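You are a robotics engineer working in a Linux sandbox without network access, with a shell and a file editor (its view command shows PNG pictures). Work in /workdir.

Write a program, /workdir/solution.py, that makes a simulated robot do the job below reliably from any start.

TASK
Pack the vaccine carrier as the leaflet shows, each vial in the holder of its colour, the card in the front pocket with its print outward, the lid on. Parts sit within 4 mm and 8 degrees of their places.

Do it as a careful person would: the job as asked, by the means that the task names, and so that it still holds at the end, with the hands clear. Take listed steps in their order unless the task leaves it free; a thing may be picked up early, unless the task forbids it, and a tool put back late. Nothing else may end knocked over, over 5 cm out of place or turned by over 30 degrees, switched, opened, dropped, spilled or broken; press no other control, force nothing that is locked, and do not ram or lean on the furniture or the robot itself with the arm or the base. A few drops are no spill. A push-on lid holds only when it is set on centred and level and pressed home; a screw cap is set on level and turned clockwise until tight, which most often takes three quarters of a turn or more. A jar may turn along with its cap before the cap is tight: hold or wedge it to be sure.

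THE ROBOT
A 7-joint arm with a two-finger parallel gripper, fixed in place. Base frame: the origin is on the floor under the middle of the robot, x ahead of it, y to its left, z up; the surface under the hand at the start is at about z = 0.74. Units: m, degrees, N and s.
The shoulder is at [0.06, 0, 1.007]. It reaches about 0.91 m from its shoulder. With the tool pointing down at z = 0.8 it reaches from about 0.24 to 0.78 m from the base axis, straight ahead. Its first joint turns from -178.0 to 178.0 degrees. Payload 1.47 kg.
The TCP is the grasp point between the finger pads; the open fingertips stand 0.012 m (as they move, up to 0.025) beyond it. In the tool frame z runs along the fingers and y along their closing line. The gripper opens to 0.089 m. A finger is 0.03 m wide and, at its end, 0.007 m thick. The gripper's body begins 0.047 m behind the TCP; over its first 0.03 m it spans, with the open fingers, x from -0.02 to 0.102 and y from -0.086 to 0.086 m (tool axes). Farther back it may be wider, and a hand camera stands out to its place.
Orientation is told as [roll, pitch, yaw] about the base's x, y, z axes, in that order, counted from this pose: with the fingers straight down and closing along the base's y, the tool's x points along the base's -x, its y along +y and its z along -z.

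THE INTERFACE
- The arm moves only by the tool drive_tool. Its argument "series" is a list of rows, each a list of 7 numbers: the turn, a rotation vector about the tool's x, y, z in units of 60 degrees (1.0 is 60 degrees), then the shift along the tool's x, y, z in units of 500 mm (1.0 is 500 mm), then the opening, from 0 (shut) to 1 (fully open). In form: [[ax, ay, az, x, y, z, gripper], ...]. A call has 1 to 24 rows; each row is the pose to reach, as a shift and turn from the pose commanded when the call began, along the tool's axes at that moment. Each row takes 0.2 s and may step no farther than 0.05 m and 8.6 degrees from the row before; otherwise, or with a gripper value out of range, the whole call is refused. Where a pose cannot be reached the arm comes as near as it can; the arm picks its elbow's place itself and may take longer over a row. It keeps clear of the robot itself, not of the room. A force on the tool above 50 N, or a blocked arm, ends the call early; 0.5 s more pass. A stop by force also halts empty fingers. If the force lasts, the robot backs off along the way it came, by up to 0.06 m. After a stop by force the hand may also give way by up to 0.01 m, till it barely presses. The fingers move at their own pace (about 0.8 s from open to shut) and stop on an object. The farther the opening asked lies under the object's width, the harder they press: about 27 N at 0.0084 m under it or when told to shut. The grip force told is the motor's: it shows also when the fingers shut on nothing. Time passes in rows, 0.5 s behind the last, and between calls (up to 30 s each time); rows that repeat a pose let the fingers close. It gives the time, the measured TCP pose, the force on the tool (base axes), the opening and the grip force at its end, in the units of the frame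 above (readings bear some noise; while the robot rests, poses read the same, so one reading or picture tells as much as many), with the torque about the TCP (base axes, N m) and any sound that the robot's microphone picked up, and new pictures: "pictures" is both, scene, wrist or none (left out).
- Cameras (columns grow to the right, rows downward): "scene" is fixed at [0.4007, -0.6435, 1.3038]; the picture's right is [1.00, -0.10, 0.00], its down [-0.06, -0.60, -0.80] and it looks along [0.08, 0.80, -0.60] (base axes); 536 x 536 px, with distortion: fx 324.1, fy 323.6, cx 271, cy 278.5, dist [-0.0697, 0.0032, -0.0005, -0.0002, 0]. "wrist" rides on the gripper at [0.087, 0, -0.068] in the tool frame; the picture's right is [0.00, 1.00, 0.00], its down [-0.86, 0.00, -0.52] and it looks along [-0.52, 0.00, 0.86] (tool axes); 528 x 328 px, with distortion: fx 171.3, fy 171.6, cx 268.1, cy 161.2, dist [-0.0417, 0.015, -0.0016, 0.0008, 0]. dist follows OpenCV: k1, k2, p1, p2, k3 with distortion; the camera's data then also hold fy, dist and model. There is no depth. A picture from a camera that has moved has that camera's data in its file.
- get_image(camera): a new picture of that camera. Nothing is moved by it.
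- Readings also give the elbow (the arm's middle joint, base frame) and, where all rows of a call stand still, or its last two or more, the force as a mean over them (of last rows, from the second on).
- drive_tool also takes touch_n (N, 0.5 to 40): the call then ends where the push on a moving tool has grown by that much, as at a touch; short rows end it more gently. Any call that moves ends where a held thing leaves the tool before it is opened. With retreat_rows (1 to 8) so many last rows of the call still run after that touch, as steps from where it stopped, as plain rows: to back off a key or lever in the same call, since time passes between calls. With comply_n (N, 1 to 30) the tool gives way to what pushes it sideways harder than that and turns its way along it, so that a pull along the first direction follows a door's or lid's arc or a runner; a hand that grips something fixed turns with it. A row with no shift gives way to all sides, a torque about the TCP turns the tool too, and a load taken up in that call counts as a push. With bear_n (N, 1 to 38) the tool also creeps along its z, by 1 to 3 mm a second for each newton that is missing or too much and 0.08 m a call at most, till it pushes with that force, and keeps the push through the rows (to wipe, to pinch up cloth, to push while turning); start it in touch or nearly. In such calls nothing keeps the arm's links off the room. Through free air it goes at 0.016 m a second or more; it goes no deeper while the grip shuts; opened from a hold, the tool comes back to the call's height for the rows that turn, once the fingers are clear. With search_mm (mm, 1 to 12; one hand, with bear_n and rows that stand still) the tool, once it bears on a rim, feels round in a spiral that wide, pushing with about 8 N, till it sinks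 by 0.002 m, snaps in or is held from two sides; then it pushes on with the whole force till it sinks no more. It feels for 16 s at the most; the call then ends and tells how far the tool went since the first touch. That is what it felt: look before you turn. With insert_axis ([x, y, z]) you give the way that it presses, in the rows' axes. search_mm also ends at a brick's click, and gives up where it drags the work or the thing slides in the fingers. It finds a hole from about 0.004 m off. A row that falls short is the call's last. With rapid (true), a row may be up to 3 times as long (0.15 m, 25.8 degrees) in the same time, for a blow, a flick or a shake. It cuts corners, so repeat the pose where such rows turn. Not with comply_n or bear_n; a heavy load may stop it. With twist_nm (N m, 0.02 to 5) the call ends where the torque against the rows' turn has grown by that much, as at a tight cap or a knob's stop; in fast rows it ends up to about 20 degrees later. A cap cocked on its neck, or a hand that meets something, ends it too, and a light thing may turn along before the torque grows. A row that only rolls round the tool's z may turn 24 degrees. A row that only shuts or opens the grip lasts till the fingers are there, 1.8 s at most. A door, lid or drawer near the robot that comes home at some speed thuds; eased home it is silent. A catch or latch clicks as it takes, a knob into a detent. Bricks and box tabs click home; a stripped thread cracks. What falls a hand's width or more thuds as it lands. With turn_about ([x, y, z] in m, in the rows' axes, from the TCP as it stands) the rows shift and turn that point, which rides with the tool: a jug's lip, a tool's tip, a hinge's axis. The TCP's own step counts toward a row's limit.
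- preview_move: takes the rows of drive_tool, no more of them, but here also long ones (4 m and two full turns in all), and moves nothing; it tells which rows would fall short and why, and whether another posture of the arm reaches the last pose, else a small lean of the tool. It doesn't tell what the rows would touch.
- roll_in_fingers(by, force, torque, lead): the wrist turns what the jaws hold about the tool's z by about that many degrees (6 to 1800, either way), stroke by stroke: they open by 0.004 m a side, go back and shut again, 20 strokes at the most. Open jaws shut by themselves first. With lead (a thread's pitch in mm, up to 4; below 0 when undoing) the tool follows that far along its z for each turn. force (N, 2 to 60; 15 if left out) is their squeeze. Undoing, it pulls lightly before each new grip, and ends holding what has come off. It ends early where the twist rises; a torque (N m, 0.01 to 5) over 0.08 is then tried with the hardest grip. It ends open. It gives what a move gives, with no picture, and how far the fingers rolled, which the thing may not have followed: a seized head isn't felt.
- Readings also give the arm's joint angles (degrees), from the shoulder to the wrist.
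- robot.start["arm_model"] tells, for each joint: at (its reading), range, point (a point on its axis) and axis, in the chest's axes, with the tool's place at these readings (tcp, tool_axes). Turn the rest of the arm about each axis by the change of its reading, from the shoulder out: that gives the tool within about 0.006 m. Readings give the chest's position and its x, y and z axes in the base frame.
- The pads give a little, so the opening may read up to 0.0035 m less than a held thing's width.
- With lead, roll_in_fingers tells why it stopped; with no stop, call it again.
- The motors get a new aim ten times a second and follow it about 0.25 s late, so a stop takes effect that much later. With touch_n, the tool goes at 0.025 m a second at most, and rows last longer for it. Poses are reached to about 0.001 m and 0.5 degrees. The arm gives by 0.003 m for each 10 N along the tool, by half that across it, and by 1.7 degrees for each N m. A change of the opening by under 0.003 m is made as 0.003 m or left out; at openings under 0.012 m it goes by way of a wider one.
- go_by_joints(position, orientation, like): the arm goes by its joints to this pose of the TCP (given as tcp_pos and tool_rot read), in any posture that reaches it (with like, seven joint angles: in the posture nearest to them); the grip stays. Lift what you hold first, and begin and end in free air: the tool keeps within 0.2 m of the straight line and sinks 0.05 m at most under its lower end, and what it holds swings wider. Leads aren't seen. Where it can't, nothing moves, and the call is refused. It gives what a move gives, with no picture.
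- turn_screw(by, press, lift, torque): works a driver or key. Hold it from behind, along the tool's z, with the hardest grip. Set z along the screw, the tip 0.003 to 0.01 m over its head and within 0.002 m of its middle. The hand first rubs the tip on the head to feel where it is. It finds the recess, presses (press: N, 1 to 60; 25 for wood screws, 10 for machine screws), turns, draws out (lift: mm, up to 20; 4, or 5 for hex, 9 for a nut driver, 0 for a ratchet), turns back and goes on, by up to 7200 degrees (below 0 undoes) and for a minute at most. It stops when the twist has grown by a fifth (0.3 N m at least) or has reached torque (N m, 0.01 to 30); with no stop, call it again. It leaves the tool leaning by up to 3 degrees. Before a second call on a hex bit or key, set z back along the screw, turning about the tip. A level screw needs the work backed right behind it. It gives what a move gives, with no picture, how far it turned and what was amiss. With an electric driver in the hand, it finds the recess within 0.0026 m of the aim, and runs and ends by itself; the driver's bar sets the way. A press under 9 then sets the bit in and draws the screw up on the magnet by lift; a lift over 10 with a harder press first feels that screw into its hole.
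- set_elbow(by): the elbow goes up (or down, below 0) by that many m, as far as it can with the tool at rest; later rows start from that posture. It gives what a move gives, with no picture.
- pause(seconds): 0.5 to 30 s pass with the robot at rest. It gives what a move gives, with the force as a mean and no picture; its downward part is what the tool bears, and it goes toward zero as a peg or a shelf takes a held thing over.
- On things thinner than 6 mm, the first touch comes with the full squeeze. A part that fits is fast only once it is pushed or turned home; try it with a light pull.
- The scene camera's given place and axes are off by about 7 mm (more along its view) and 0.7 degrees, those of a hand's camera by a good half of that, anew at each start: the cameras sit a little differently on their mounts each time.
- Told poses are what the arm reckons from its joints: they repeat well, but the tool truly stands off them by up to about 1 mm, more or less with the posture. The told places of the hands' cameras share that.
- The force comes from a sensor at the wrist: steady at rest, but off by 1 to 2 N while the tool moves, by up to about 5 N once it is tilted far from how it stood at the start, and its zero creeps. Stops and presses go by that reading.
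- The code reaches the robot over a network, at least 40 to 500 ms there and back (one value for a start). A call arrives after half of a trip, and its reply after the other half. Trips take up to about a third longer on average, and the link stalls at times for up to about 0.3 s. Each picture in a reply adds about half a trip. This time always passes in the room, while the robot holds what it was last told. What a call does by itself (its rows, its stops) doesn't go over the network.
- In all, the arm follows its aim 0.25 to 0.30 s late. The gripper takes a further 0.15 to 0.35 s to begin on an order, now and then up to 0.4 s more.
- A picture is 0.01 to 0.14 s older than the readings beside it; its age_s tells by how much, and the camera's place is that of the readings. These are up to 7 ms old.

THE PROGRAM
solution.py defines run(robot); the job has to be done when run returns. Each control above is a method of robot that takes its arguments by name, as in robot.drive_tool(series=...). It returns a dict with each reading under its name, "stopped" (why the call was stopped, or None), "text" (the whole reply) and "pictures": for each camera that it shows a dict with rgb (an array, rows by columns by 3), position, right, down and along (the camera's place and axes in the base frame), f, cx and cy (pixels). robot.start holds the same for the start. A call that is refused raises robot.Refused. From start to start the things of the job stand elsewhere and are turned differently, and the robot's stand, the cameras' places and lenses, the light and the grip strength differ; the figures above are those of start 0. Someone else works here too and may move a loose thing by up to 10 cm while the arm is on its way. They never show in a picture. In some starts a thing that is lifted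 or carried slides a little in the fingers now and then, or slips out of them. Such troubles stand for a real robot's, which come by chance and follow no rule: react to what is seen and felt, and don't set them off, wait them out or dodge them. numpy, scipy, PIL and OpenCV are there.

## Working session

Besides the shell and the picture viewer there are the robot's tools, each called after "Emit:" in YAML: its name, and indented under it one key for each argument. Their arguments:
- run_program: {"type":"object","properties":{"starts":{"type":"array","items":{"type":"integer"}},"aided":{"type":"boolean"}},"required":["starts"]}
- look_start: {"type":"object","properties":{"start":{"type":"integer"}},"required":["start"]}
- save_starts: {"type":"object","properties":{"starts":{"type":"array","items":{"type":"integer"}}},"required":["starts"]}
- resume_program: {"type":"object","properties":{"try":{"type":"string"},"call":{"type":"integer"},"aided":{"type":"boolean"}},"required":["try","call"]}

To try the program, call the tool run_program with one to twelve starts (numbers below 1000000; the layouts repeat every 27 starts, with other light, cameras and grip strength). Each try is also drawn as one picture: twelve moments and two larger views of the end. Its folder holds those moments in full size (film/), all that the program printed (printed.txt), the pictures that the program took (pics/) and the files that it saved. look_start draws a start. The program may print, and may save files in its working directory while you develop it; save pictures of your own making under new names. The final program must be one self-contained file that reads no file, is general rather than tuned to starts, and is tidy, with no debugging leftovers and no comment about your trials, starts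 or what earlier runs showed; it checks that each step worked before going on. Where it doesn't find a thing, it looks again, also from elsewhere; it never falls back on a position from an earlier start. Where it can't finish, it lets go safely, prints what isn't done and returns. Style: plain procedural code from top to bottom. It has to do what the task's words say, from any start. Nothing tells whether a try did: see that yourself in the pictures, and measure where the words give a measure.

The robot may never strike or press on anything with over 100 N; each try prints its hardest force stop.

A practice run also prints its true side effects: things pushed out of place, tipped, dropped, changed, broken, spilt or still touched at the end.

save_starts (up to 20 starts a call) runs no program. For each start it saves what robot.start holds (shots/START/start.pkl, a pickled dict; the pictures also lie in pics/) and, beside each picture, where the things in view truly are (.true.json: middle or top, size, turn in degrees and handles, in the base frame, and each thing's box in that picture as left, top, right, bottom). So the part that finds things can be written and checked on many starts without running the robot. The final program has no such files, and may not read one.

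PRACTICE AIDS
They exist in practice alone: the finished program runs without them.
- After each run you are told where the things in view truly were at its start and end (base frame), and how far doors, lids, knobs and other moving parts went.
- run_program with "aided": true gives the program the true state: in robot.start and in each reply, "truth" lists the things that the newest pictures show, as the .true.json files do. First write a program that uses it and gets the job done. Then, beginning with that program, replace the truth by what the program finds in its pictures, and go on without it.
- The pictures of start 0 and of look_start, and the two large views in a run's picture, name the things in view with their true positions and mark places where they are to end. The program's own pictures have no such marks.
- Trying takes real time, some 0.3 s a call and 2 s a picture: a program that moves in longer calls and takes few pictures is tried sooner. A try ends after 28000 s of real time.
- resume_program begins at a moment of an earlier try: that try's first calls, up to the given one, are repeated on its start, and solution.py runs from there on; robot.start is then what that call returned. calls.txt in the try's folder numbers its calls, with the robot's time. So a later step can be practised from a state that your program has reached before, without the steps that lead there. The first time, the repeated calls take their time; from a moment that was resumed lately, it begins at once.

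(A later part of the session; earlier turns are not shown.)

Emit:
run_program:
  starts: [21,18,19,20,22,23,24,25]
  aided: true

```text
start 21: the program ran to its end; ended at 976 s after 531 calls; force stops 0; side effects: none; picture: runs/022_start21/film.png
truly, at the start (base frame, m): vaccine carrier middle [0.597, 0.099, 0.814], turned -93.0 degrees; coolant pack middle [0.522, -0.135, 0.799], turned -90.0 degrees; coolant pack middle [0.584, -0.135, 0.799], turned -90.0 degrees; coolant pack middle [0.646, -0.135, 0.799], turned -90.0 degrees; coolant pack middle [0.708, -0.135, 0.799], turned -90.0 degrees; green vial holder middle [0.532, 0.488, 0.758], turned -90.0 degrees; green-capped vial middle [0.477, 0.54, 0.767], turned -120.0 degrees; green-capped vial middle [0.477, 0.429, 0.767], turned -95.0 degrees; green-capped vial middle [0.477, 0.392, 0.767], turned -70.0 degrees; green-capped vial middle [0.477, 0.318, 0.767], turned -45.0 degrees; orange vial holder middle [0.532, 0.332, 0.758], turned -90.0 degrees; orange-capped vial middle [0.477, 0.503, 0.767], turned -120.0 degrees; orange-capped vial middle [0.477, 0.466, 0.767], turned -95.0 degrees; orange-capped vial middle [0.477, 0.355, 0.767], turned -70.0 degrees; orange-capped vial middle [0.477, 0.281, 0.767], turned -45.0 degrees; carrier thermometer middle [0.563, -0.255, 0.769], turned -90.0 degrees
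truly, at the end (base frame, m): vaccine carrier middle [0.597, 0.099, 0.814], turned -93.0 degrees; record card middle [0.472, 0.106, 0.848], turned -93.0 degrees; carrier lid middle [0.6, 0.098, 0.911], turned -94.0 degrees
Setback: the cover is not between the fingers as it should be.
Setback: the lid slipped out of the fingers.
The carrier is packed.
END cpu 25 time 975.6 calls 531 pics 107

start 18: the program ran to its end; ended at 1005 s after 527 calls; force stops 0; side effects: none; picture: runs/022_start18/film.png
truly, at the start (base frame, m): vaccine carrier middle [0.664, 0.099, 0.814], turned -88.0 degrees; coolant pack middle [0.522, -0.135, 0.799], turned -90.0 degrees; coolant pack middle [0.584, -0.135, 0.799], turned -90.0 degrees; coolant pack middle [0.646, -0.135, 0.799], turned -90.0 degrees; coolant pack middle [0.708, -0.135, 0.799], turned -90.0 degrees; green vial holder middle [0.539, 0.506, 0.758], turned -90.0 degrees; green-capped vial middle [0.484, 0.558, 0.767], turned -120.0 degrees; green-capped vial middle [0.485, 0.447, 0.767], turned -95.0 degrees; green-capped vial middle [0.485, 0.41, 0.767], turned -70.0 degrees; green-capped vial middle [0.485, 0.336, 0.767], turned -45.0 degrees; orange vial holder middle [0.54, 0.35, 0.758], turned -90.0 degrees; orange-capped vial middle [0.484, 0.521, 0.767], turned -120.0 degrees; orange-capped vial middle [0.485, 0.484, 0.767], turned -95.0 degrees; orange-capped vial middle [0.485, 0.373, 0.767], turned -70.0 degrees; orange-capped vial middle [0.485, 0.299, 0.767], turned -45.0 degrees; carrier thermometer middle [0.516, -0.24, 0.769], turned 102.0 degrees
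truly, at the end (base frame, m): vaccine carrier middle [0.664, 0.098, 0.814], turned -88.0 degrees; record card middle [0.539, 0.094, 0.848], turned -88.0 degrees; carrier lid middle [0.667, 0.098, 0.911], turned -88.0 degrees
Setback: the cover is not where it was.
Setback: the cover slipped out of the fingers.
The carrier is packed.
END cpu 21 time 1005.3 calls 526 pics 105

start 19: the program ran to its end; ended at 1023 s after 528 calls; force stops 0; side effects: none; picture: runs/022_start19/film.png
truly, at the start (base frame, m): vaccine carrier middle [0.679, 0.044, 0.814], turned -88.0 degrees; coolant pack middle [0.572, -0.185, 0.799], turned -90.0 degrees; coolant pack middle [0.634, -0.185, 0.799], turned -90.0 degrees; coolant pack middle [0.696, -0.185, 0.799], turned -90.0 degrees; coolant pack middle [0.758, -0.185, 0.799], turned -90.0 degrees; green vial holder middle [0.591, 0.439, 0.758], turned -89.0 degrees; green-capped vial middle [0.535, 0.49, 0.767], turned -119.0 degrees; green-capped vial middle [0.537, 0.379, 0.767], turned -94.0 degrees; green-capped vial middle [0.537, 0.342, 0.767], turned -69.0 degrees; green-capped vial middle [0.538, 0.268, 0.767], turned -44.0 degrees; orange vial holder middle [0.593, 0.283, 0.758], turned -89.0 degrees; orange-capped vial middle [0.536, 0.453, 0.767], turned -119.0 degrees; orange-capped vial middle [0.536, 0.416, 0.767], turned -94.0 degrees; orange-capped vial middle [0.538, 0.305, 0.767], turned -69.0 degrees; orange-capped vial middle [0.539, 0.231, 0.767], turned -44.0 degrees; carrier thermometer middle [0.613, -0.377, 0.769], turned -117.0 degrees
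truly, at the end (base frame, m): vaccine carrier middle [0.679, 0.044, 0.814], turned -88.0 degrees; record card middle [0.554, 0.04, 0.848], turned -88.0 degrees; carrier lid middle [0.682, 0.044, 0.911], turned -88.0 degrees
Setback: the orange vial is not where it was.
Setback: the card is not where it was.
The carrier is packed.
END cpu 22 time 1023.3 calls 528 pics 104

start 20: the program ran to its end; ended at 1203 s after 602 calls; force stops 0; side effects: none; picture: runs/022_start20/film.png
truly, at the start (base frame, m): vaccine carrier middle [0.675, 0.156, 0.814], turned -91.0 degrees; coolant pack middle [0.572, -0.085, 0.799], turned -90.0 degrees; coolant pack middle [0.634, -0.085, 0.799], turned -90.0 degrees; coolant pack middle [0.696, -0.085, 0.799], turned -90.0 degrees; coolant pack middle [0.758, -0.085, 0.799], turned -90.0 degrees; green vial holder middle [0.585, 0.544, 0.758], turned -88.0 degrees; green-capped vial middle [0.528, 0.595, 0.767], turned -118.0 degrees; green-capped vial middle [0.531, 0.484, 0.767], turned -93.0 degrees; green-capped vial middle [0.532, 0.447, 0.767], turned -68.0 degrees; green-capped vial middle [0.535, 0.373, 0.767], turned -43.0 degrees; orange vial holder middle [0.589, 0.388, 0.758], turned -88.0 degrees; orange-capped vial middle [0.529, 0.558, 0.767], turned -118.0 degrees; orange-capped vial middle [0.53, 0.521, 0.767], turned -93.0 degrees; orange-capped vial middle [0.534, 0.41, 0.767], turned -68.0 degrees; orange-capped vial middle [0.536, 0.336, 0.767], turned -43.0 degrees; carrier thermometer middle [0.508, -0.114, 0.765], turned -97.0 degrees
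truly, at the end (base frame, m): vaccine carrier middle [0.675, 0.156, 0.814], turned -92.0 degrees; coolant pack middle [0.681, 0.242, 0.815], turned -2.0 degrees; coolant pack middle [0.764, 0.154, 0.815], turned -92.0 degrees; foam cover middle [0.679, 0.156, 0.856], turned -91.0 degrees; record card middle [0.55, 0.16, 0.848], turned -92.0 degrees; carrier lid middle [0.772, 0.468, 0.773], turned -100.0 degrees
Setback: the pack slipped out of the fingers.
Setback: the lid cannot be reached: the fingers met something.
Setback: the lid cannot be reached: the fingers met something.
Setback: the lid slipped out of the fingers.
Setback: the lid is not where it was.
Setback: the lid cannot be reached: the fingers met something.
Setback: the lid cannot be reached: the fingers met something.
Setback: the lid cannot be reached: the fingers met something.
Not done: lid.
END cpu 22 time 1202.6 calls 600 pics 130

start 22: the program ran to its end; ended at 1258 s after 537 calls; force stops 0; side effects: none; picture: runs/022_start22/film.png
truly, at the start (base frame, m): vaccine carrier middle [0.661, 0.054, 0.814], turned -91.0 degrees; coolant pack middle [0.522, -0.185, 0.799], turned -90.0 degrees; coolant pack middle [0.584, -0.185, 0.799], turned -90.0 degrees; coolant pack middle [0.646, -0.185, 0.799], turned -90.0 degrees; coolant pack middle [0.708, -0.185, 0.799], turned -90.0 degrees; green vial holder middle [0.541, 0.454, 0.758], turned -91.0 degrees; green-capped vial middle [0.486, 0.507, 0.767], turned -121.0 degrees; green-capped vial middle [0.484, 0.396, 0.767], turned -96.0 degrees; green-capped vial middle [0.484, 0.359, 0.767], turned -71.0 degrees; green-capped vial middle [0.482, 0.285, 0.767], turned -46.0 degrees; orange vial holder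 middle [0.538, 0.298, 0.758], turned -91.0 degrees; orange-capped vial middle [0.486, 0.47, 0.767], turned -121.0 degrees; orange-capped vial middle [0.485, 0.433, 0.767], turned -96.0 degrees; orange-capped vial middle [0.483, 0.322, 0.767], turned -71.0 degrees; orange-capped vial middle [0.482, 0.248, 0.767], turned -46.0 degrees; carrier thermometer middle [0.563, -0.305, 0.769], turned -90.0 degrees
truly, at the end (base frame, m): vaccine carrier middle [0.661, 0.054, 0.814], turned -91.0 degrees; record card middle [0.536, 0.056, 0.848], turned -91.0 degrees; carrier lid middle [0.664, 0.054, 0.911], turned -90.0 degrees
Setback: the pack slipped out of the fingers.
Setback: the cover slipped out of the fingers.
Setback: the cover slipped out of the fingers.
The carrier is packed.
END cpu 20 time 1257.8 calls 534 pics 109

start 23: the program ran to its end; ended at 1254 s after 700 calls; force stops 0; side effects: none; picture: runs/022_start23/film.png
truly, at the start (base frame, m): vaccine carrier middle [0.704, 0.1, 0.814], turned -86.0 degrees; coolant pack middle [0.572, -0.135, 0.799], turned -90.0 degrees; coolant pack middle [0.634, -0.135, 0.799], turned -90.0 degrees; coolant pack middle [0.696, -0.135, 0.799], turned -90.0 degrees; coolant pack middle [0.758, -0.135, 0.799], turned -90.0 degrees; green vial holder middle [0.582, 0.488, 0.758], turned -90.0 degrees; green-capped vial middle [0.527, 0.54, 0.767], turned -120.0 degrees; green-capped vial middle [0.527, 0.429, 0.767], turned -95.0 degrees; green-capped vial middle [0.527, 0.392, 0.767], turned -70.0 degrees; green-capped vial middle [0.527, 0.318, 0.767], turned -45.0 degrees; orange vial holder middle [0.582, 0.332, 0.758], turned -90.0 degrees; orange-capped vial middle [0.527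, 0.503, 0.767], turned -120.0 degrees; orange-capped vial middle [0.527, 0.466, 0.767], turned -95.0 degrees; orange-capped vial middle [0.527, 0.355, 0.767], turned -70.0 degrees; orange-capped vial middle [0.527, 0.281, 0.767], turned -45.0 degrees; carrier thermometer middle [0.557, -0.248, 0.769], turned 108.0 degrees
truly, at the end (base frame, m): vaccine carrier middle [0.704, 0.1, 0.814], turned -86.0 degrees; record card middle [0.579, 0.093, 0.848], turned -86.0 degrees; carrier lid middle [0.707, 0.1, 0.911], turned -86.0 degrees
Setback: the thermometer cannot be reached: the fingers met something.
Setback: the pack slipped out of the fingers.
Setback: the pack does not go into its place.
Setback: the pack is not where it was.
Setback: the pack does not go into its place.
The carrier is packed.
END cpu 42 time 1254.1 calls 700 pics 135

start 24: the program ran to its end; ended at 1006 s after 495 calls; force stops 0; side effects: none; picture: runs/022_start24/film.png
truly, at the start (base frame, m): vaccine carrier middle [0.672, 0.045, 0.814], turned -89.0 degrees; coolant pack middle [0.523, -0.186, 0.799], turned -91.0 degrees; coolant pack middle [0.585, -0.187, 0.799], turned -91.0 degrees; coolant pack middle [0.647, -0.188, 0.799], turned -91.0 degrees; coolant pack middle [0.709, -0.189, 0.799], turned -91.0 degrees; green vial holder middle [0.525, 0.447, 0.758], turned -85.0 degrees; green-capped vial middle [0.466, 0.494, 0.767], turned -115.0 degrees; green-capped vial middle [0.476, 0.383, 0.767], turned -90.0 degrees; green-capped vial middle [0.479, 0.346, 0.767], turned -65.0 degrees; green-capped vial middle [0.486, 0.273, 0.767], turned -40.0 degrees; orange vial holder middle [0.539, 0.292, 0.758], turned -85.0 degrees; orange-capped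 vial middle [0.469, 0.457, 0.767], turned -115.0 degrees; orange-capped vial middle [0.473, 0.42, 0.767], turned -90.0 degrees; orange-capped vial middle [0.483, 0.31, 0.767], turned -65.0 degrees; orange-capped vial middle [0.489, 0.236, 0.767], turned -40.0 degrees; carrier thermometer middle [0.561, -0.306, 0.769], turned -91.0 degrees
truly, at the end (base frame, m): vaccine carrier middle [0.672, 0.045, 0.814], turned -89.0 degrees; record card middle [0.547, 0.043, 0.848], turned -89.0 degrees; carrier lid middle [0.675, 0.045, 0.911], turned -89.0 degrees; vial tray middle [0.505, 0.367, 0.746], turned -85.0 degrees
The carrier is packed.
END cpu 25 time 1006.0 calls 495 pics 101

start 25: the program ran to its end; ended at 1048 s after 492 calls; force stops 0; side effects: none; picture: runs/022_start25/film.png
truly, at the start (base frame, m): vaccine carrier middle [0.612, 0.196, 0.814], turned -86.0 degrees; coolant pack middle [0.472, -0.035, 0.799], turned -90.0 degrees; coolant pack middle [0.534, -0.035, 0.799], turned -90.0 degrees; coolant pack middle [0.596, -0.035, 0.799], turned -90.0 degrees; coolant pack middle [0.658, -0.035, 0.799], turned -90.0 degrees; green vial holder middle [0.48, 0.61, 0.758], turned -88.0 degrees; green-capped vial middle [0.424, 0.661, 0.767], turned -118.0 degrees; green-capped vial middle [0.427, 0.55, 0.767], turned -93.0 degrees; green-capped vial middle [0.428, 0.513, 0.767], turned -68.0 degrees; green-capped vial middle [0.43, 0.439, 0.767], turned -43.0 degrees; orange vial holder middle [0.485, 0.454, 0.758], turned -88.0 degrees; orange-capped vial middle [0.425, 0.624, 0.767], turned -118.0 degrees; orange-capped vial middle [0.426, 0.587, 0.767], turned -93.0 degrees; orange-capped vial middle [0.429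, 0.476, 0.767], turned -68.0 degrees; orange-capped vial middle [0.431, 0.402, 0.767], turned -43.0 degrees; carrier thermometer middle [0.491, -0.159, 0.769], turned 165.0 degrees
truly, at the end (base frame, m): vaccine carrier middle [0.612, 0.196, 0.814], turned -86.0 degrees; record card middle [0.489, 0.187, 0.848], turned -86.0 degrees; carrier lid middle [0.615, 0.197, 0.911], turned -86.0 degrees; coolant tray middle [0.565, -0.115, 0.757], turned -90.0 degrees
Setback: the cover is not where it was.
The carrier is packed.
END cpu 21 time 1048.2 calls 491 pics 98
```

```bash
cd /workdir && ls && wc -l src/*.py && cat runs/022_start20/dbg.txt | tail -80
```

```text
P.pkl
base.py
build.sh
dev.py
exp1.py
exp2.py
exp3.py
exp4.py
geo.py
holds.py
m1.py
m2.py
m3.py
m4.py
m5.py
meas.py
montage.py
packs.pkl
pics
reach.py
runs
shots
show.py
sol_021.py
solution.py
src
src_bak_018
src_v1
start0
stats.py
t1.py
t10.py
t11.py
t12.py
t13.py
t14.py
t15.py
t16.py
t17.py
t2.py
t3.py
t4.py
t5.py
t6.py
t7.py
t8.py
t9.py
tail.py
v
vw.py
  293 src/a_models.py
  206 src/b_vision.py
  153 src/c_motion.py
  143 src/d_find.py
   79 src/e_plan.py
  208 src/f_handle.py
  102 src/z_run.py
 1184 total
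LOOK 97 watch call 477 [0.678, 0.08, 0.992, 269.8, 19.9, -0.2] q [-14, 31, 20, 75, 10, 75, -89]
  fit track_carrier carrier [97] (0.6784 0.1559 0.7393 y-1.7 t0.0) e1.00 c0.89 n94 d [-0.1, -0.2, -0.0] [0.0, 0.0, 0.0]
LOOK 98 pick/watch call 480 [0.716, 0.346, 0.908, 269.5, 29.8, 20.2] q [8, 40, 22, 86, 8, 25, -69]
  fit refit lid [98] (0.7667 0.4401 0.7389 y-0.5 t0.0) e1.00 c1.00 n80 d [0.5, 0.6, -0.6] [0.0, 0.0, 0.0]
LOOK 99 pick call 485 [0.758, 0.428, 0.84, 269.8, 30.1, 20.4] q [20, 64, 18, 56, 2, 30, -62]
  fit pick lid [99] (0.7664 0.4397 0.7389 y-0.6 t0.0) e0.94 c1.00 n70 d [-0.3, -0.4, 0.0] [0.0, 0.0, -0.0]
  fit refit lid [98, 99] (0.7665 0.4398 0.7393 y-0.5 t0.0) e0.92 c1.00 n151 d [-0.2, -0.2, 0.3] [0.0, 0.0, 0.0]
  drive 487 {'touch_n': 4} t 975.4 stop stopped in row 9: the force on the tool changed by as much a err 0.0033 [0.7586, 0.4288, 0.8087] F [0.1, -0.4, 0.6] w 0.0308 
PRINT Setback: the lid cannot be reached: the fingers met something.
LOOK 100 next_part/survey/views_from/watch call 491 [0.697, 0.397, 0.946, 211.8, 20.0, -0.1] q [32, 45, 0, 62, 0, 53, 0]
LOOK 101 next_part/survey/views_from/watch call 494 [0.576, 0.467, 0.957, 147.2, 10.0, -0.2] q [51, 52, -14, 43, 1, 83, 75]
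LOOK 102 next_part/survey/views_from/watch call 497 [0.633, 0.393, 0.957, 292.1, 10.1, 0.0] q [25, 53, 16, 42, -3, 84, -78]
  search lid [100, 101, 102] (0.7637 0.4393 0.7397 y-0.8 t0.0) e0.94 c1.00 n213
PLAN lid effort 9.4 [0.757, 0.427, 0.807, 269.205, 30.0, 15.0] [0.672, 0.144, 0.945, 268.312, 30.0, 15.0]
LOOK 103 watch call 499 [0.678, 0.08, 0.994, 270.2, 20.0, 0.1] q [-8, 30, 12, 74, 15, 76, -92]
  fit track_carrier carrier [103] (0.6785 0.1559 0.7393 y-1.7 t0.0) e1.00 c0.89 n102 d [0.0, 0.1, -0.0] [0.0, 0.0, 0.0]
LOOK 104 pick/watch call 502 [0.726, 0.344, 0.91, 269.3, 29.8, 14.8] q [12, 43, 17, 76, 15, 36, -74]
  fit refit lid [104] (0.7640 0.4400 0.7387 y-0.8 t0.0) e1.00 c1.00 n80 d [0.3, 0.7, -1.0] [0.0, 0.0, -0.0]
LOOK 105 pick call 507 [0.757, 0.429, 0.84, 269.0, 30.2, 15.2] q [22, 67, 14, 46, 9, 40, -66]
  fit pick lid [105] (0.7641 0.4398 0.7392 y-0.8 t0.0) e0.86 c1.00 n72 d [0.1, -0.3, 0.5] [0.0, 0.0, 0.0]
  fit refit lid [104, 105] (0.7640 0.4399 0.7392 y-0.8 t0.0) e0.95 c1.00 n152 d [0.1, -0.2, 0.5] [0.0, 0.0, 0.0]
  drive 509 {'touch_n': 4} t 1019.2 stop  err 0.0007 [0.7576, 0.4276, 0.8067] F [0.8, -0.3, 1.5] w 0.0311 
  drive 511 {} t 1023.1 stop stopped in row 7: the held thing left the tool; the commande err 0.1458 [0.757, 0.428, 0.8823] F [-0.1, -0.3, -0.1] w 0.0046 
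PRINT Setback: the lid slipped out of the fingers.
LOOK 106 next_part/survey/views_from/watch call 515 [0.695, 0.396, 0.946, 211.9, 20.0, 0.1] q [35, 45, -5, 63, 4, 53, -2]
LOOK 107 next_part/survey/views_from/watch call 518 [0.576, 0.468, 0.957, 147.0, 9.8, 0.1] q [52, 53, -18, 42, 5, 84, 74]
LOOK 108 next_part/survey/views_from/watch call 521 [0.632, 0.393, 0.957, 291.8, 9.7, -0.1] q [26, 52, 12, 42, 0, 84, -78]
  search lid [106, 107, 108] (0.7681 0.4391 0.7396 y170.9 t0.0) e0.93 c1.00 n208
PLAN lid effort 8.9 [0.76, 0.428, 0.807, 260.927, 30.0, 15.0] [0.672, 0.144, 0.945, 268.313, 30.0, 15.0]
LOOK 109 watch call 523 [0.679, 0.08, 0.993, 270.4, 20.0, -0.1] q [-5, 30, 7, 74, 17, 76, -93]
  fit track_carrier carrier [109] (0.6783 0.1558 0.7393 y-1.7 t0.0) e1.00 c0.88 n104 d [-0.1, -0.2, 0.0] [0.0, 0.0, -0.0]
LOOK 110 pick/watch call 526 [0.717, 0.35, 0.912, 260.7, 30.0, 14.8] q [19, 40, 9, 82, 19, 30, -66]
  fit refit lid [110] (0.7683 0.4394 0.7387 y170.9 t0.0) e1.00 c1.00 n82 d [-0.2, -0.4, -0.8] [0.0, 0.0, -0.1]
LOOK 111 pick call 531 [0.76, 0.429, 0.841, 260.8, 30.1, 15.0] q [26, 65, 7, 50, 12, 36, -58]
  fit pick lid [111] (0.7722 0.4388 0.7419 y170.8 t0.0) e0.21 c0.71 n72 d [-3.9, -0.0, 3.1] [0.0, 0.0, -0.0]
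PRINT Setback: the lid is not where it was.
LOOK 112 next_part/survey/views_from/watch call 535 [0.7, 0.397, 0.945, 211.8, 20.3, -0.1] q [38, 46, -12, 61, 10, 54, -5]
LOOK 113 next_part/survey/views_from/watch call 538 [0.576, 0.466, 0.958, 147.0, 9.9, 0.4] q [54, 55, -24, 40, 10, 85, 73]
LOOK 114 next_part/survey/views_from/watch call 541 [0.633, 0.392, 0.957, 291.5, 10.0, -0.5] q [28, 53, 7, 40, 4, 85, -79]
  search lid [112, 113, 114] (0.7787 0.4673 0.7395 y171.0 t0.0) e0.93 c1.00 n219
PLAN lid effort 12.3 [0.766, 0.458, 0.805, 260.978, 30.0, 25.0] [0.667, 0.145, 0.943, 268.286, 30.0, 25.0]
LOOK 115 watch call 543 [0.68, 0.08, 0.992, 270.1, 20.3, 0.0] q [0, 30, 0, 74, 21, 77, -95]
  fit track_carrier carrier [115] (0.6784 0.1558 0.7393 y-1.7 t0.0) e1.00 c0.78 n103 d [0.0, 0.0, -0.0] [0.0, 0.0, 0.0]
LOOK 116 pick/watch call 546 [0.704, 0.386, 0.903, 261.1, 29.8, 24.9] q [31, 38, 0, 89, 17, 15, -58]
  fit refit lid [116] (0.7790 0.4676 0.7391 y171.0 t0.0) e1.00 c1.00 n81 d [-0.3, -0.3, -0.5] [0.0, 0.0, -0.0]
LOOK 117 pick call 551 [0.766, 0.458, 0.84, 261.1, 29.9, 25.1] q [35, 67, -4, 50, 14, 25, -50]
  fit pick lid [117] (0.7790 0.4673 0.7389 y170.9 t0.0) e0.91 c1.00 n66 d [-0.0, 0.3, -0.2] [0.0, 0.0, -0.1]
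  fit refit lid [116, 117] (0.7790 0.4674 0.7390 y170.9 t0.0) e0.95 c1.00 n147 d [-0.0, 0.1, -0.0] [0.0, 0.0, -0.0]
  drive 553 {'touch_n': 4} t 1106.3 stop stopped in row 8: the force on the tool changed by as much a err 0.0074 [0.7674, 0.4573, 0.812] F [0.0, -0.7, 0.5] w 0.0304 
PRINT Setback: the lid cannot be reached: the fingers met something.
LOOK 118 next_part/survey/views_from/watch call 557 [0.711, 0.423, 0.945, 213.3, 19.9, -0.1] q [38, 56, -13, 44, 13, 61, -5]
LOOK 119 next_part/survey/views_from/watch call 560 [0.548, 0.494, 0.956, 148.1, 10.4, -0.3] q [60, 53, -26, 44, 11, 83, 74]
LOOK 120 next_part/survey/views_from/watch call 563 [0.614, 0.42, 0.957, 293.2, 10.1, 0.0] q [33, 52, 2, 43, 9, 84, -80]
  search lid [118, 119, 120] (0.7765 0.4673 0.7396 y170.7 t0.0) e0.91 c1.00 n188
PLAN lid effort 12.1 [0.764, 0.458, 0.805, 260.749, 30.0, 25.0] [0.667, 0.145, 0.943, 268.292, 30.0, 25.0]
LOOK 121 watch call 565 [0.678, 0.08, 0.993, 269.9, 19.8, 0.1] q [4, 30, -6, 74, 23, 77, -96]
  fit track_carrier carrier [121] (0.6783 0.1559 0.7393 y-1.7 t0.0) e1.00 c0.78 n101 d [-0.1, 0.1, -0.0] [0.0, 0.0, 0.0]
LOOK 122 pick/watch call 568 [0.702, 0.386, 0.903, 260.6, 29.9, 25.2] q [35, 38, -4, 90, 22, 14, -61]
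  fit refit lid [122] (0.7771 0.4675 0.7388 y170.7 t0.0) e1.00 c1.00 n81 d [-0.6, -0.3, -0.9] [0.0, 0.0, -0.0]
LOOK 123 pick call 573 [0.764, 0.457, 0.839, 260.6, 30.0, 25.2] q [36, 66, -7, 52, 18, 25, -52]
  fit pick lid [123] (0.7769 0.4677 0.7388 y170.7 t0.0) e0.93 c1.00 n67 d [0.3, -0.2, 0.0] [0.0, 0.0, -0.0]
  fit refit lid [122, 123] (0.7770 0.4676 0.7391 y170.7 t0.0) e0.91 c1.00 n148 d [0.2, -0.1, 0.4] [0.0, 0.0, -0.0]
  drive 575 {'touch_n': 4} t 1151.1 stop stopped in row 8: the force on the tool changed by as much a err 0.0068 [0.7651, 0.4576, 0.8115] F [-0.1, -0.2, 0.1] w 0.0304 
PRINT Setback: the lid cannot be reached: the fingers met something.
LOOK 124 next_part/survey/views_from/watch call 579 [0.709, 0.424, 0.945, 213.2, 20.4, 0.3] q [40, 55, -16, 47, 15, 60, -5]
LOOK 125 next_part/survey/views_from/watch call 582 [0.548, 0.494, 0.958, 148.2, 9.7, 0.2] q [59, 55, -28, 41, 14, 85, 74]
LOOK 126 next_part/survey/views_from/watch call 585 [0.614, 0.421, 0.957, 292.9, 10.1, -0.0] q [34, 52, -1, 42, 11, 84, -80]
  search lid [124, 125, 126] (0.7740 0.4673 0.7394 y170.5 t0.0) e0.87 c1.00 n187
PLAN lid effort 11.2 [0.764, 0.457, 0.806, 260.478, 30.0, 20.0] [0.669, 0.144, 0.944, 268.301, 30.0, 20.0]
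LOOK 127 watch call 587 [0.681, 0.08, 0.993, 270.4, 20.3, 0.0] q [6, 31, -8, 73, 25, 78, -97]
  fit track_carrier carrier [127] (0.6785 0.1560 0.7393 y-1.7 t0.0) e1.00 c0.78 n105 d [0.2, 0.1, -0.0] [0.0, 0.0, 0.0]
LOOK 128 pick/watch call 590 [0.71, 0.383, 0.908, 260.4, 29.8, 20.1] q [35, 40, -6, 84, 29, 24, -67]
  fit refit lid [128] (0.7743 0.4678 0.7388 y170.5 t0.0) e0.99 c1.00 n80 d [-0.2, -0.5, -0.6] [0.0, 0.0, -0.0]
LOOK 129 pick call 595 [0.763, 0.458, 0.841, 260.2, 30.1, 19.6] q [35, 69, -6, 44, 22, 34, -55]
  fit pick lid [129] (0.7740 0.4676 0.7388 y170.4 t0.0) e0.93 c1.00 n71 d [0.3, 0.2, -0.0] [0.0, 0.0, -0.0]
  fit refit lid [128, 129] (0.7741 0.4676 0.7391 y170.5 t0.0) e0.93 c1.00 n151 d [0.2, 0.2, 0.2] [0.0, 0.0, -0.0]
  drive 597 {'touch_n': 4} t 1195.3 stop stopped in row 8: the force on the tool changed by as much a err 0.0062 [0.7638, 0.4576, 0.8116] F [0.0, -0.5, -0.1] w 0.0304 
PRINT Setback: the lid cannot be reached: the fingers met something.
PRINT Not done: lid.
END cpu 22 time 1202.6 calls 600 pics 130
```

```bash
cd /workdir && cat src/c_motion.py src/e_plan.py
```

```text
# ---------------------------------------------------------------- moving the arm

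REACH, FOLDED, FULL_OPENING = 0.638, 0.22, 0.0897
HOME, PLAIN_POSTURE = (0.42, 0.08, 1.08, -168), [12, -15, 0, 110, 0, 80, 0]


def note(reply):
    STATE['reply'] = reply
    STATE['tool'] = frame(*reply['tcp_pos'], *reply['tool_rot'][::-1]) @ DOWN
    if STATE['held']:
        STATE['held']['pose'] = STATE['tool'] @ STATE['held']['hold']
    return reply


def stretch(tool):
    """How far this tool pose stretches the arm, from the shoulder to the wrist."""
    wrist = tool[:3, 3] - 0.247 * tool[:3, 2] - STATE['shoulder']
    along = wrist @ tool[:3, 2]
    return np.hypot(along, norm(wrist - along * tool[:3, 2]) - 0.076)


def within_reach(tool):
    while stretch(tool) > REACH + 0.002 and tool[0, 3] > 0.2:
        tool = frame(x=-0.001) @ tool
    return tool


def outward(point):
    """The heading over this point that leaves the last joint in the middle of its range."""
    return 180 + np.degrees(np.arctan2(point[1], point[0] - STATE['shoulder'][0]))


def coordinates(tool, last_joint=0.0):
    """Place, heading, pitch and roll; the heading is counted the way the last joint can turn."""
    roll, pitch, heading = Rotation.from_matrix((tool @ DOWN)[:3, :3]).as_euler('xyz', degrees=True)
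    middle = outward(tool[:3, 3]) - last_joint
    return np.array([*tool[:3, 3], middle + wrap(heading - middle), pitch, roll])


def slipped(thing):
    """Tells whether the thing has left the fingers. Foam gives way to them and shows by a faint force, and by eye."""
    if thing['kind'] == 'cover':
        return (STATE['reply']['gripper_force'] < 0.55 and note(STATE['robot'].pause(seconds=0.5))['gripper_force'] < 0.55
                and merit(fit_held(thing, look())) < 0.65)
    return STATE['reply']['width'] < STATE['opening'] + 0.4 * (thing['grip']['width'] - STATE['opening'])


def drive(poses, **options):
    """Runs the poses as rows. Tells whether a touch ended them; a slip or any other stop is raised."""
    rows = []
    for pose in poses:
        step = inv(STATE['tool']) @ pose
        turn = Rotation.from_matrix(step[:3, :3]).as_rotvec(degrees=True)
        rows.append([float(value) for value in (*turn / 60, *step[:3, 3] / 0.5, STATE['opening'] / FULL_OPENING)])
    reply = note(STATE['robot'].drive_tool(series=rows, **options))
    stop, held = reply['stopped'] or '', STATE['held']
    if held and slipped(held):
        STATE['held'] = None
        forget(held)
        raise RuntimeError(f"the {held['kind']} slipped out of the fingers")
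    if stop and 'as was asked' not in stop and 'left the tool' not in stop:
        STATE['headroom'] = min(STATE['headroom'] + 0.02, 0.065)
        raise RuntimeError('the arm was stopped on its way')
    return 'as was asked' in stop


def glide(goal, pace=0.04, **options):
    """Moves along a straight line, pace m a row at the most. Tells whether a touch ended the move."""
    for _ in range(12):
        start = coordinates(STATE['tool'], STATE['reply']['joint angles'][6])
        change = coordinates(goal) - start
        count = max(norm(change[:3]) / pace, (abs(change[3]) + norm(change[4:])) / 7.5, 1)
        shares = np.linspace(0, 1, int(np.ceil(count)) + 1)[1:]
        if pace > 0.01 and count > 1:
            shares = np.cumsum(np.hstack([0.3, 0.7, np.ones(len(shares) - 1), 0.7, 0.3]))
            shares /= shares[-1]
        poses = [within_reach(frame(*(start + share * change)) @ DOWN) for share in shares[:22]]
        if drive(poses + poses[-1:] * 2, **options):
            return True
        if STATE['reply']['stopped']:
            continue
        if norm(STATE['tool'][:3, 3] - poses[-1][:3, 3]) > 0.008:
            break
        if len(shares) <= 22:
            return False
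    STATE['awkward'] = True
    raise RuntimeError('the arm fell short of its goal')


def set_opening(width):
    STATE['opening'] = float(np.clip(width, 0, FULL_OPENING))
    for _ in range(3):
        drive([STATE['tool']] * 3)
        if not STATE['reply']['stopped']:
            break
    return STATE['reply']['width']


def raised(tool, height):
    return frame(z=height) @ tool


def overhead(tool):
    """The tool pose, raised till the hand and its load pass over everything on the table."""
    boxes = hand_boxes(STATE['opening'])
    held, headroom = STATE['held'], STATE['headroom']
    if held:
        boxes = np.concatenate([boxes, moved(MODELS[held['kind']]['boxes'], held['hold'])])
        headroom += 0.002 * abs(held['grip']['roll'])
    top = max([STATE['table'] + RIM] + [-lowest(moved(boxes_of([thing]), DOWN)) for thing in others(held)])
    return raised(tool, max(0.0, top + headroom - lowest(moved(boxes, tool))))


def rise(pace=0.04):
    above = overhead(STATE['tool'])
    if above[2, 3] > STATE['tool'][2, 3] + 0.002:
        glide(above, pace)


def travel(goal):
    """Goes up, across and down to a pose."""
    rise()
    glide(overhead(goal))
    if overhead(goal)[2, 3] > goal[2, 3] + 0.001:
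        glide(goal)


def unwind():
    """Brings an arm that has worked itself into an awkward posture back to its plain one, high above the table."""
    if STATE['awkward'] or abs(STATE['reply']['joint angles'][2]) > 80:
        rise()
        lift = np.clip(HOME[2] - STATE['tool'][2, 3], 0, 0.08)
        drive([raised(STATE['tool'], lift * row / 4) for row in range(1, 5)])
        STATE['awkward'] = False
        note(STATE['robot'].go_by_joints(position=list(HOME[:3]), orientation=[0, 0, HOME[3]], like=PLAIN_POSTURE))


def look():
    picture = STATE['robot'].get_image(camera='wrist')['pictures']['wrist']
    return make_view(picture, STATE['tool'], STATE['reply']['width'])


def watch(point, distance, heading, pitch, roll=0.0):
    """Takes a picture with the point in the clear part of the wrist camera's view."""
    if not STATE['held']:
        unwind()
    back = frame(*(np.array([0.26, 0, -0.966]) * distance - STATE['camera']))
    while pitch > 0 and stretch(frame(*point, heading, pitch, roll) @ DOWN @ back) < FOLDED:
        pitch -= 3
    travel(frame(*point, heading, pitch, roll) @ DOWN @ back)
    return look()


# ---------------------------------------------------------------- choosing a grasp

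IMPOSSIBLE = 100
PITCHES = (0, 5, 10, 15, 20, 25)
LEADS = {'holder': 0.060, 'vial': 0.060, 'thermometer': 0.060, 'pack': 0.120, 'cover': 0.040, 'card': 0.050, 'lid': 0.030}


def grasp(width, point, heading, pitch, roll=0, cost=0.0):
    """A way to hold a thing: the tool's pose in its frame, with the fingertips' middle at the point."""
    tool = frame(*point, heading, pitch, roll) @ DOWN @ frame(z=-tip_length(width))
    return {'tool': tool, 'width': width, 'roll': roll, 'cost': cost + abs(pitch - 8) / 15 + abs(roll) / 3}


def grasps_for(name):
    def dip(pitch):
        return 0.0155 * np.sin(np.radians(abs(pitch)))

    if name == 'holder':
        return [grasp(0.034, (0, 0, 0.0135 + dip(p)), h, p) for h in (90, 270) for p in PITCHES]
    if name == 'vial':
        return [grasp(0.017, (0, 0, 0.039), h, p) for h in range(30, 331, 30) for p in PITCHES]
    if name == 'thermometer':
        return [grasp(0.018 if h % 180 else 0.050, (0, 0, 0.05 - depth), h, p, cost=(0.016 - depth) * 200)
                for h in (0, 90, 180, 270) for p in (-10, *PITCHES) for depth in (0.011, 0.016)]
    if name == 'pack':
        return [grasp(0.022, (x, 0, 0.095), h, p, cost=abs(x) * 200)
                for h in (0, 180) for p in (-10, -5, *PITCHES, 30) for x in (-0.006, -0.003, 0, 0.003, 0.006)]
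    if name == 'cover':
        return [grasp(0.018 if h % 180 else 0.060, (0, 0, 0.016 + dip(p)), h, p, cost=3 * bool(h % 180))
                for h in (0, 90, 180, 270) for p in (-10, *PITCHES)]
    if name == 'card':
        return [grasp(0.002, (0, 0, 0.098 + dip(p)), h, p, cost=p / 8) for h in (90, 270) for p in (0, 5, 10, 15)]
    return [grasp(0.017, (0, 0, 0.046), h, p, r) for h in (90, 270) for p in (*PITCHES, 30) for r in range(-30, 31, 5)]


def approach_opening(choice):
    return max(choice['width'] + 0.014, 0.02)


def release_opening(choice):
    return max(choice['width'] + 0.006, 0.013)


def effort(tool, opening, lift, obstacles):
    """How awkward a tool pose is: tight, stretched or twisted. lift is how far it must rise straight."""
    twist = abs(coordinates(tool)[3] - outward(tool[:3, 3]))
    reach = max(stretch(tool), stretch(raised(tool, lift)))
    if twist > 140 or reach > REACH or stretch(tool) < FOLDED:
        return IMPOSSIBLE * 10
    room = gap(moved(hand_boxes(opening), tool), obstacles)
    return IMPOSSIBLE * (room < 0) + 1000 * max(0, 0.005 - room) + 100 * max(0, reach - 0.615) + (twist / 100) ** 2


def choose(thing, place):
    """The grasp, and the way to sit in its place, that suit both the picking and the placing best."""
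    obstacles, base = boxes_of(others(thing)), place['base']['pose']
    best, least = None, IMPOSSIBLE
    options = [(choice['cost'] + effort(thing['pose'] @ choice['tool'], approach_opening(choice), LEADS[family(thing)], obstacles),
                choice) for choice in grasps_for(family(thing))]
    for picking, choice in sorted(options, key=lambda option: option[0]):
        for seat, cost in place['seats']:
            if picking + cost < least:
                lift = STATE['table'] + RIM + 0.012 - (base @ seat)[2, 3]
                tool = raised(base @ seat @ choice['tool'], place['drop'])
                total = picking + cost + effort(tool, release_opening(choice), lift, obstacles)
                if total < least:
                    best, least = dict(choice, seat=seat, effort=total), total
    return best


def place_in(base, x, y, z, yaws, entry, leans=(0,), drop=0.0, detour=()):
    """A place in the frame of a thing of the base kind. entry is the height at which its guides begin, and detour lists the
    shifts along x and heights that lead there. A part may be let go leaning, or as much as drop above its seat."""
    pivot = frame(z=0.005)
    seats = [(frame(x, y, z) @ pivot @ frame(pitch=lean) @ inv(pivot) @ frame(yaw=yaw), abs(lean) * 0.4)
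             for yaw in yaws for lean in leans]
    return {'base': base, 'pose': frame(x, y, z, yaws[0]), 'seats': seats, 'entry': entry, 'drop': drop, 'detour': detour}
```

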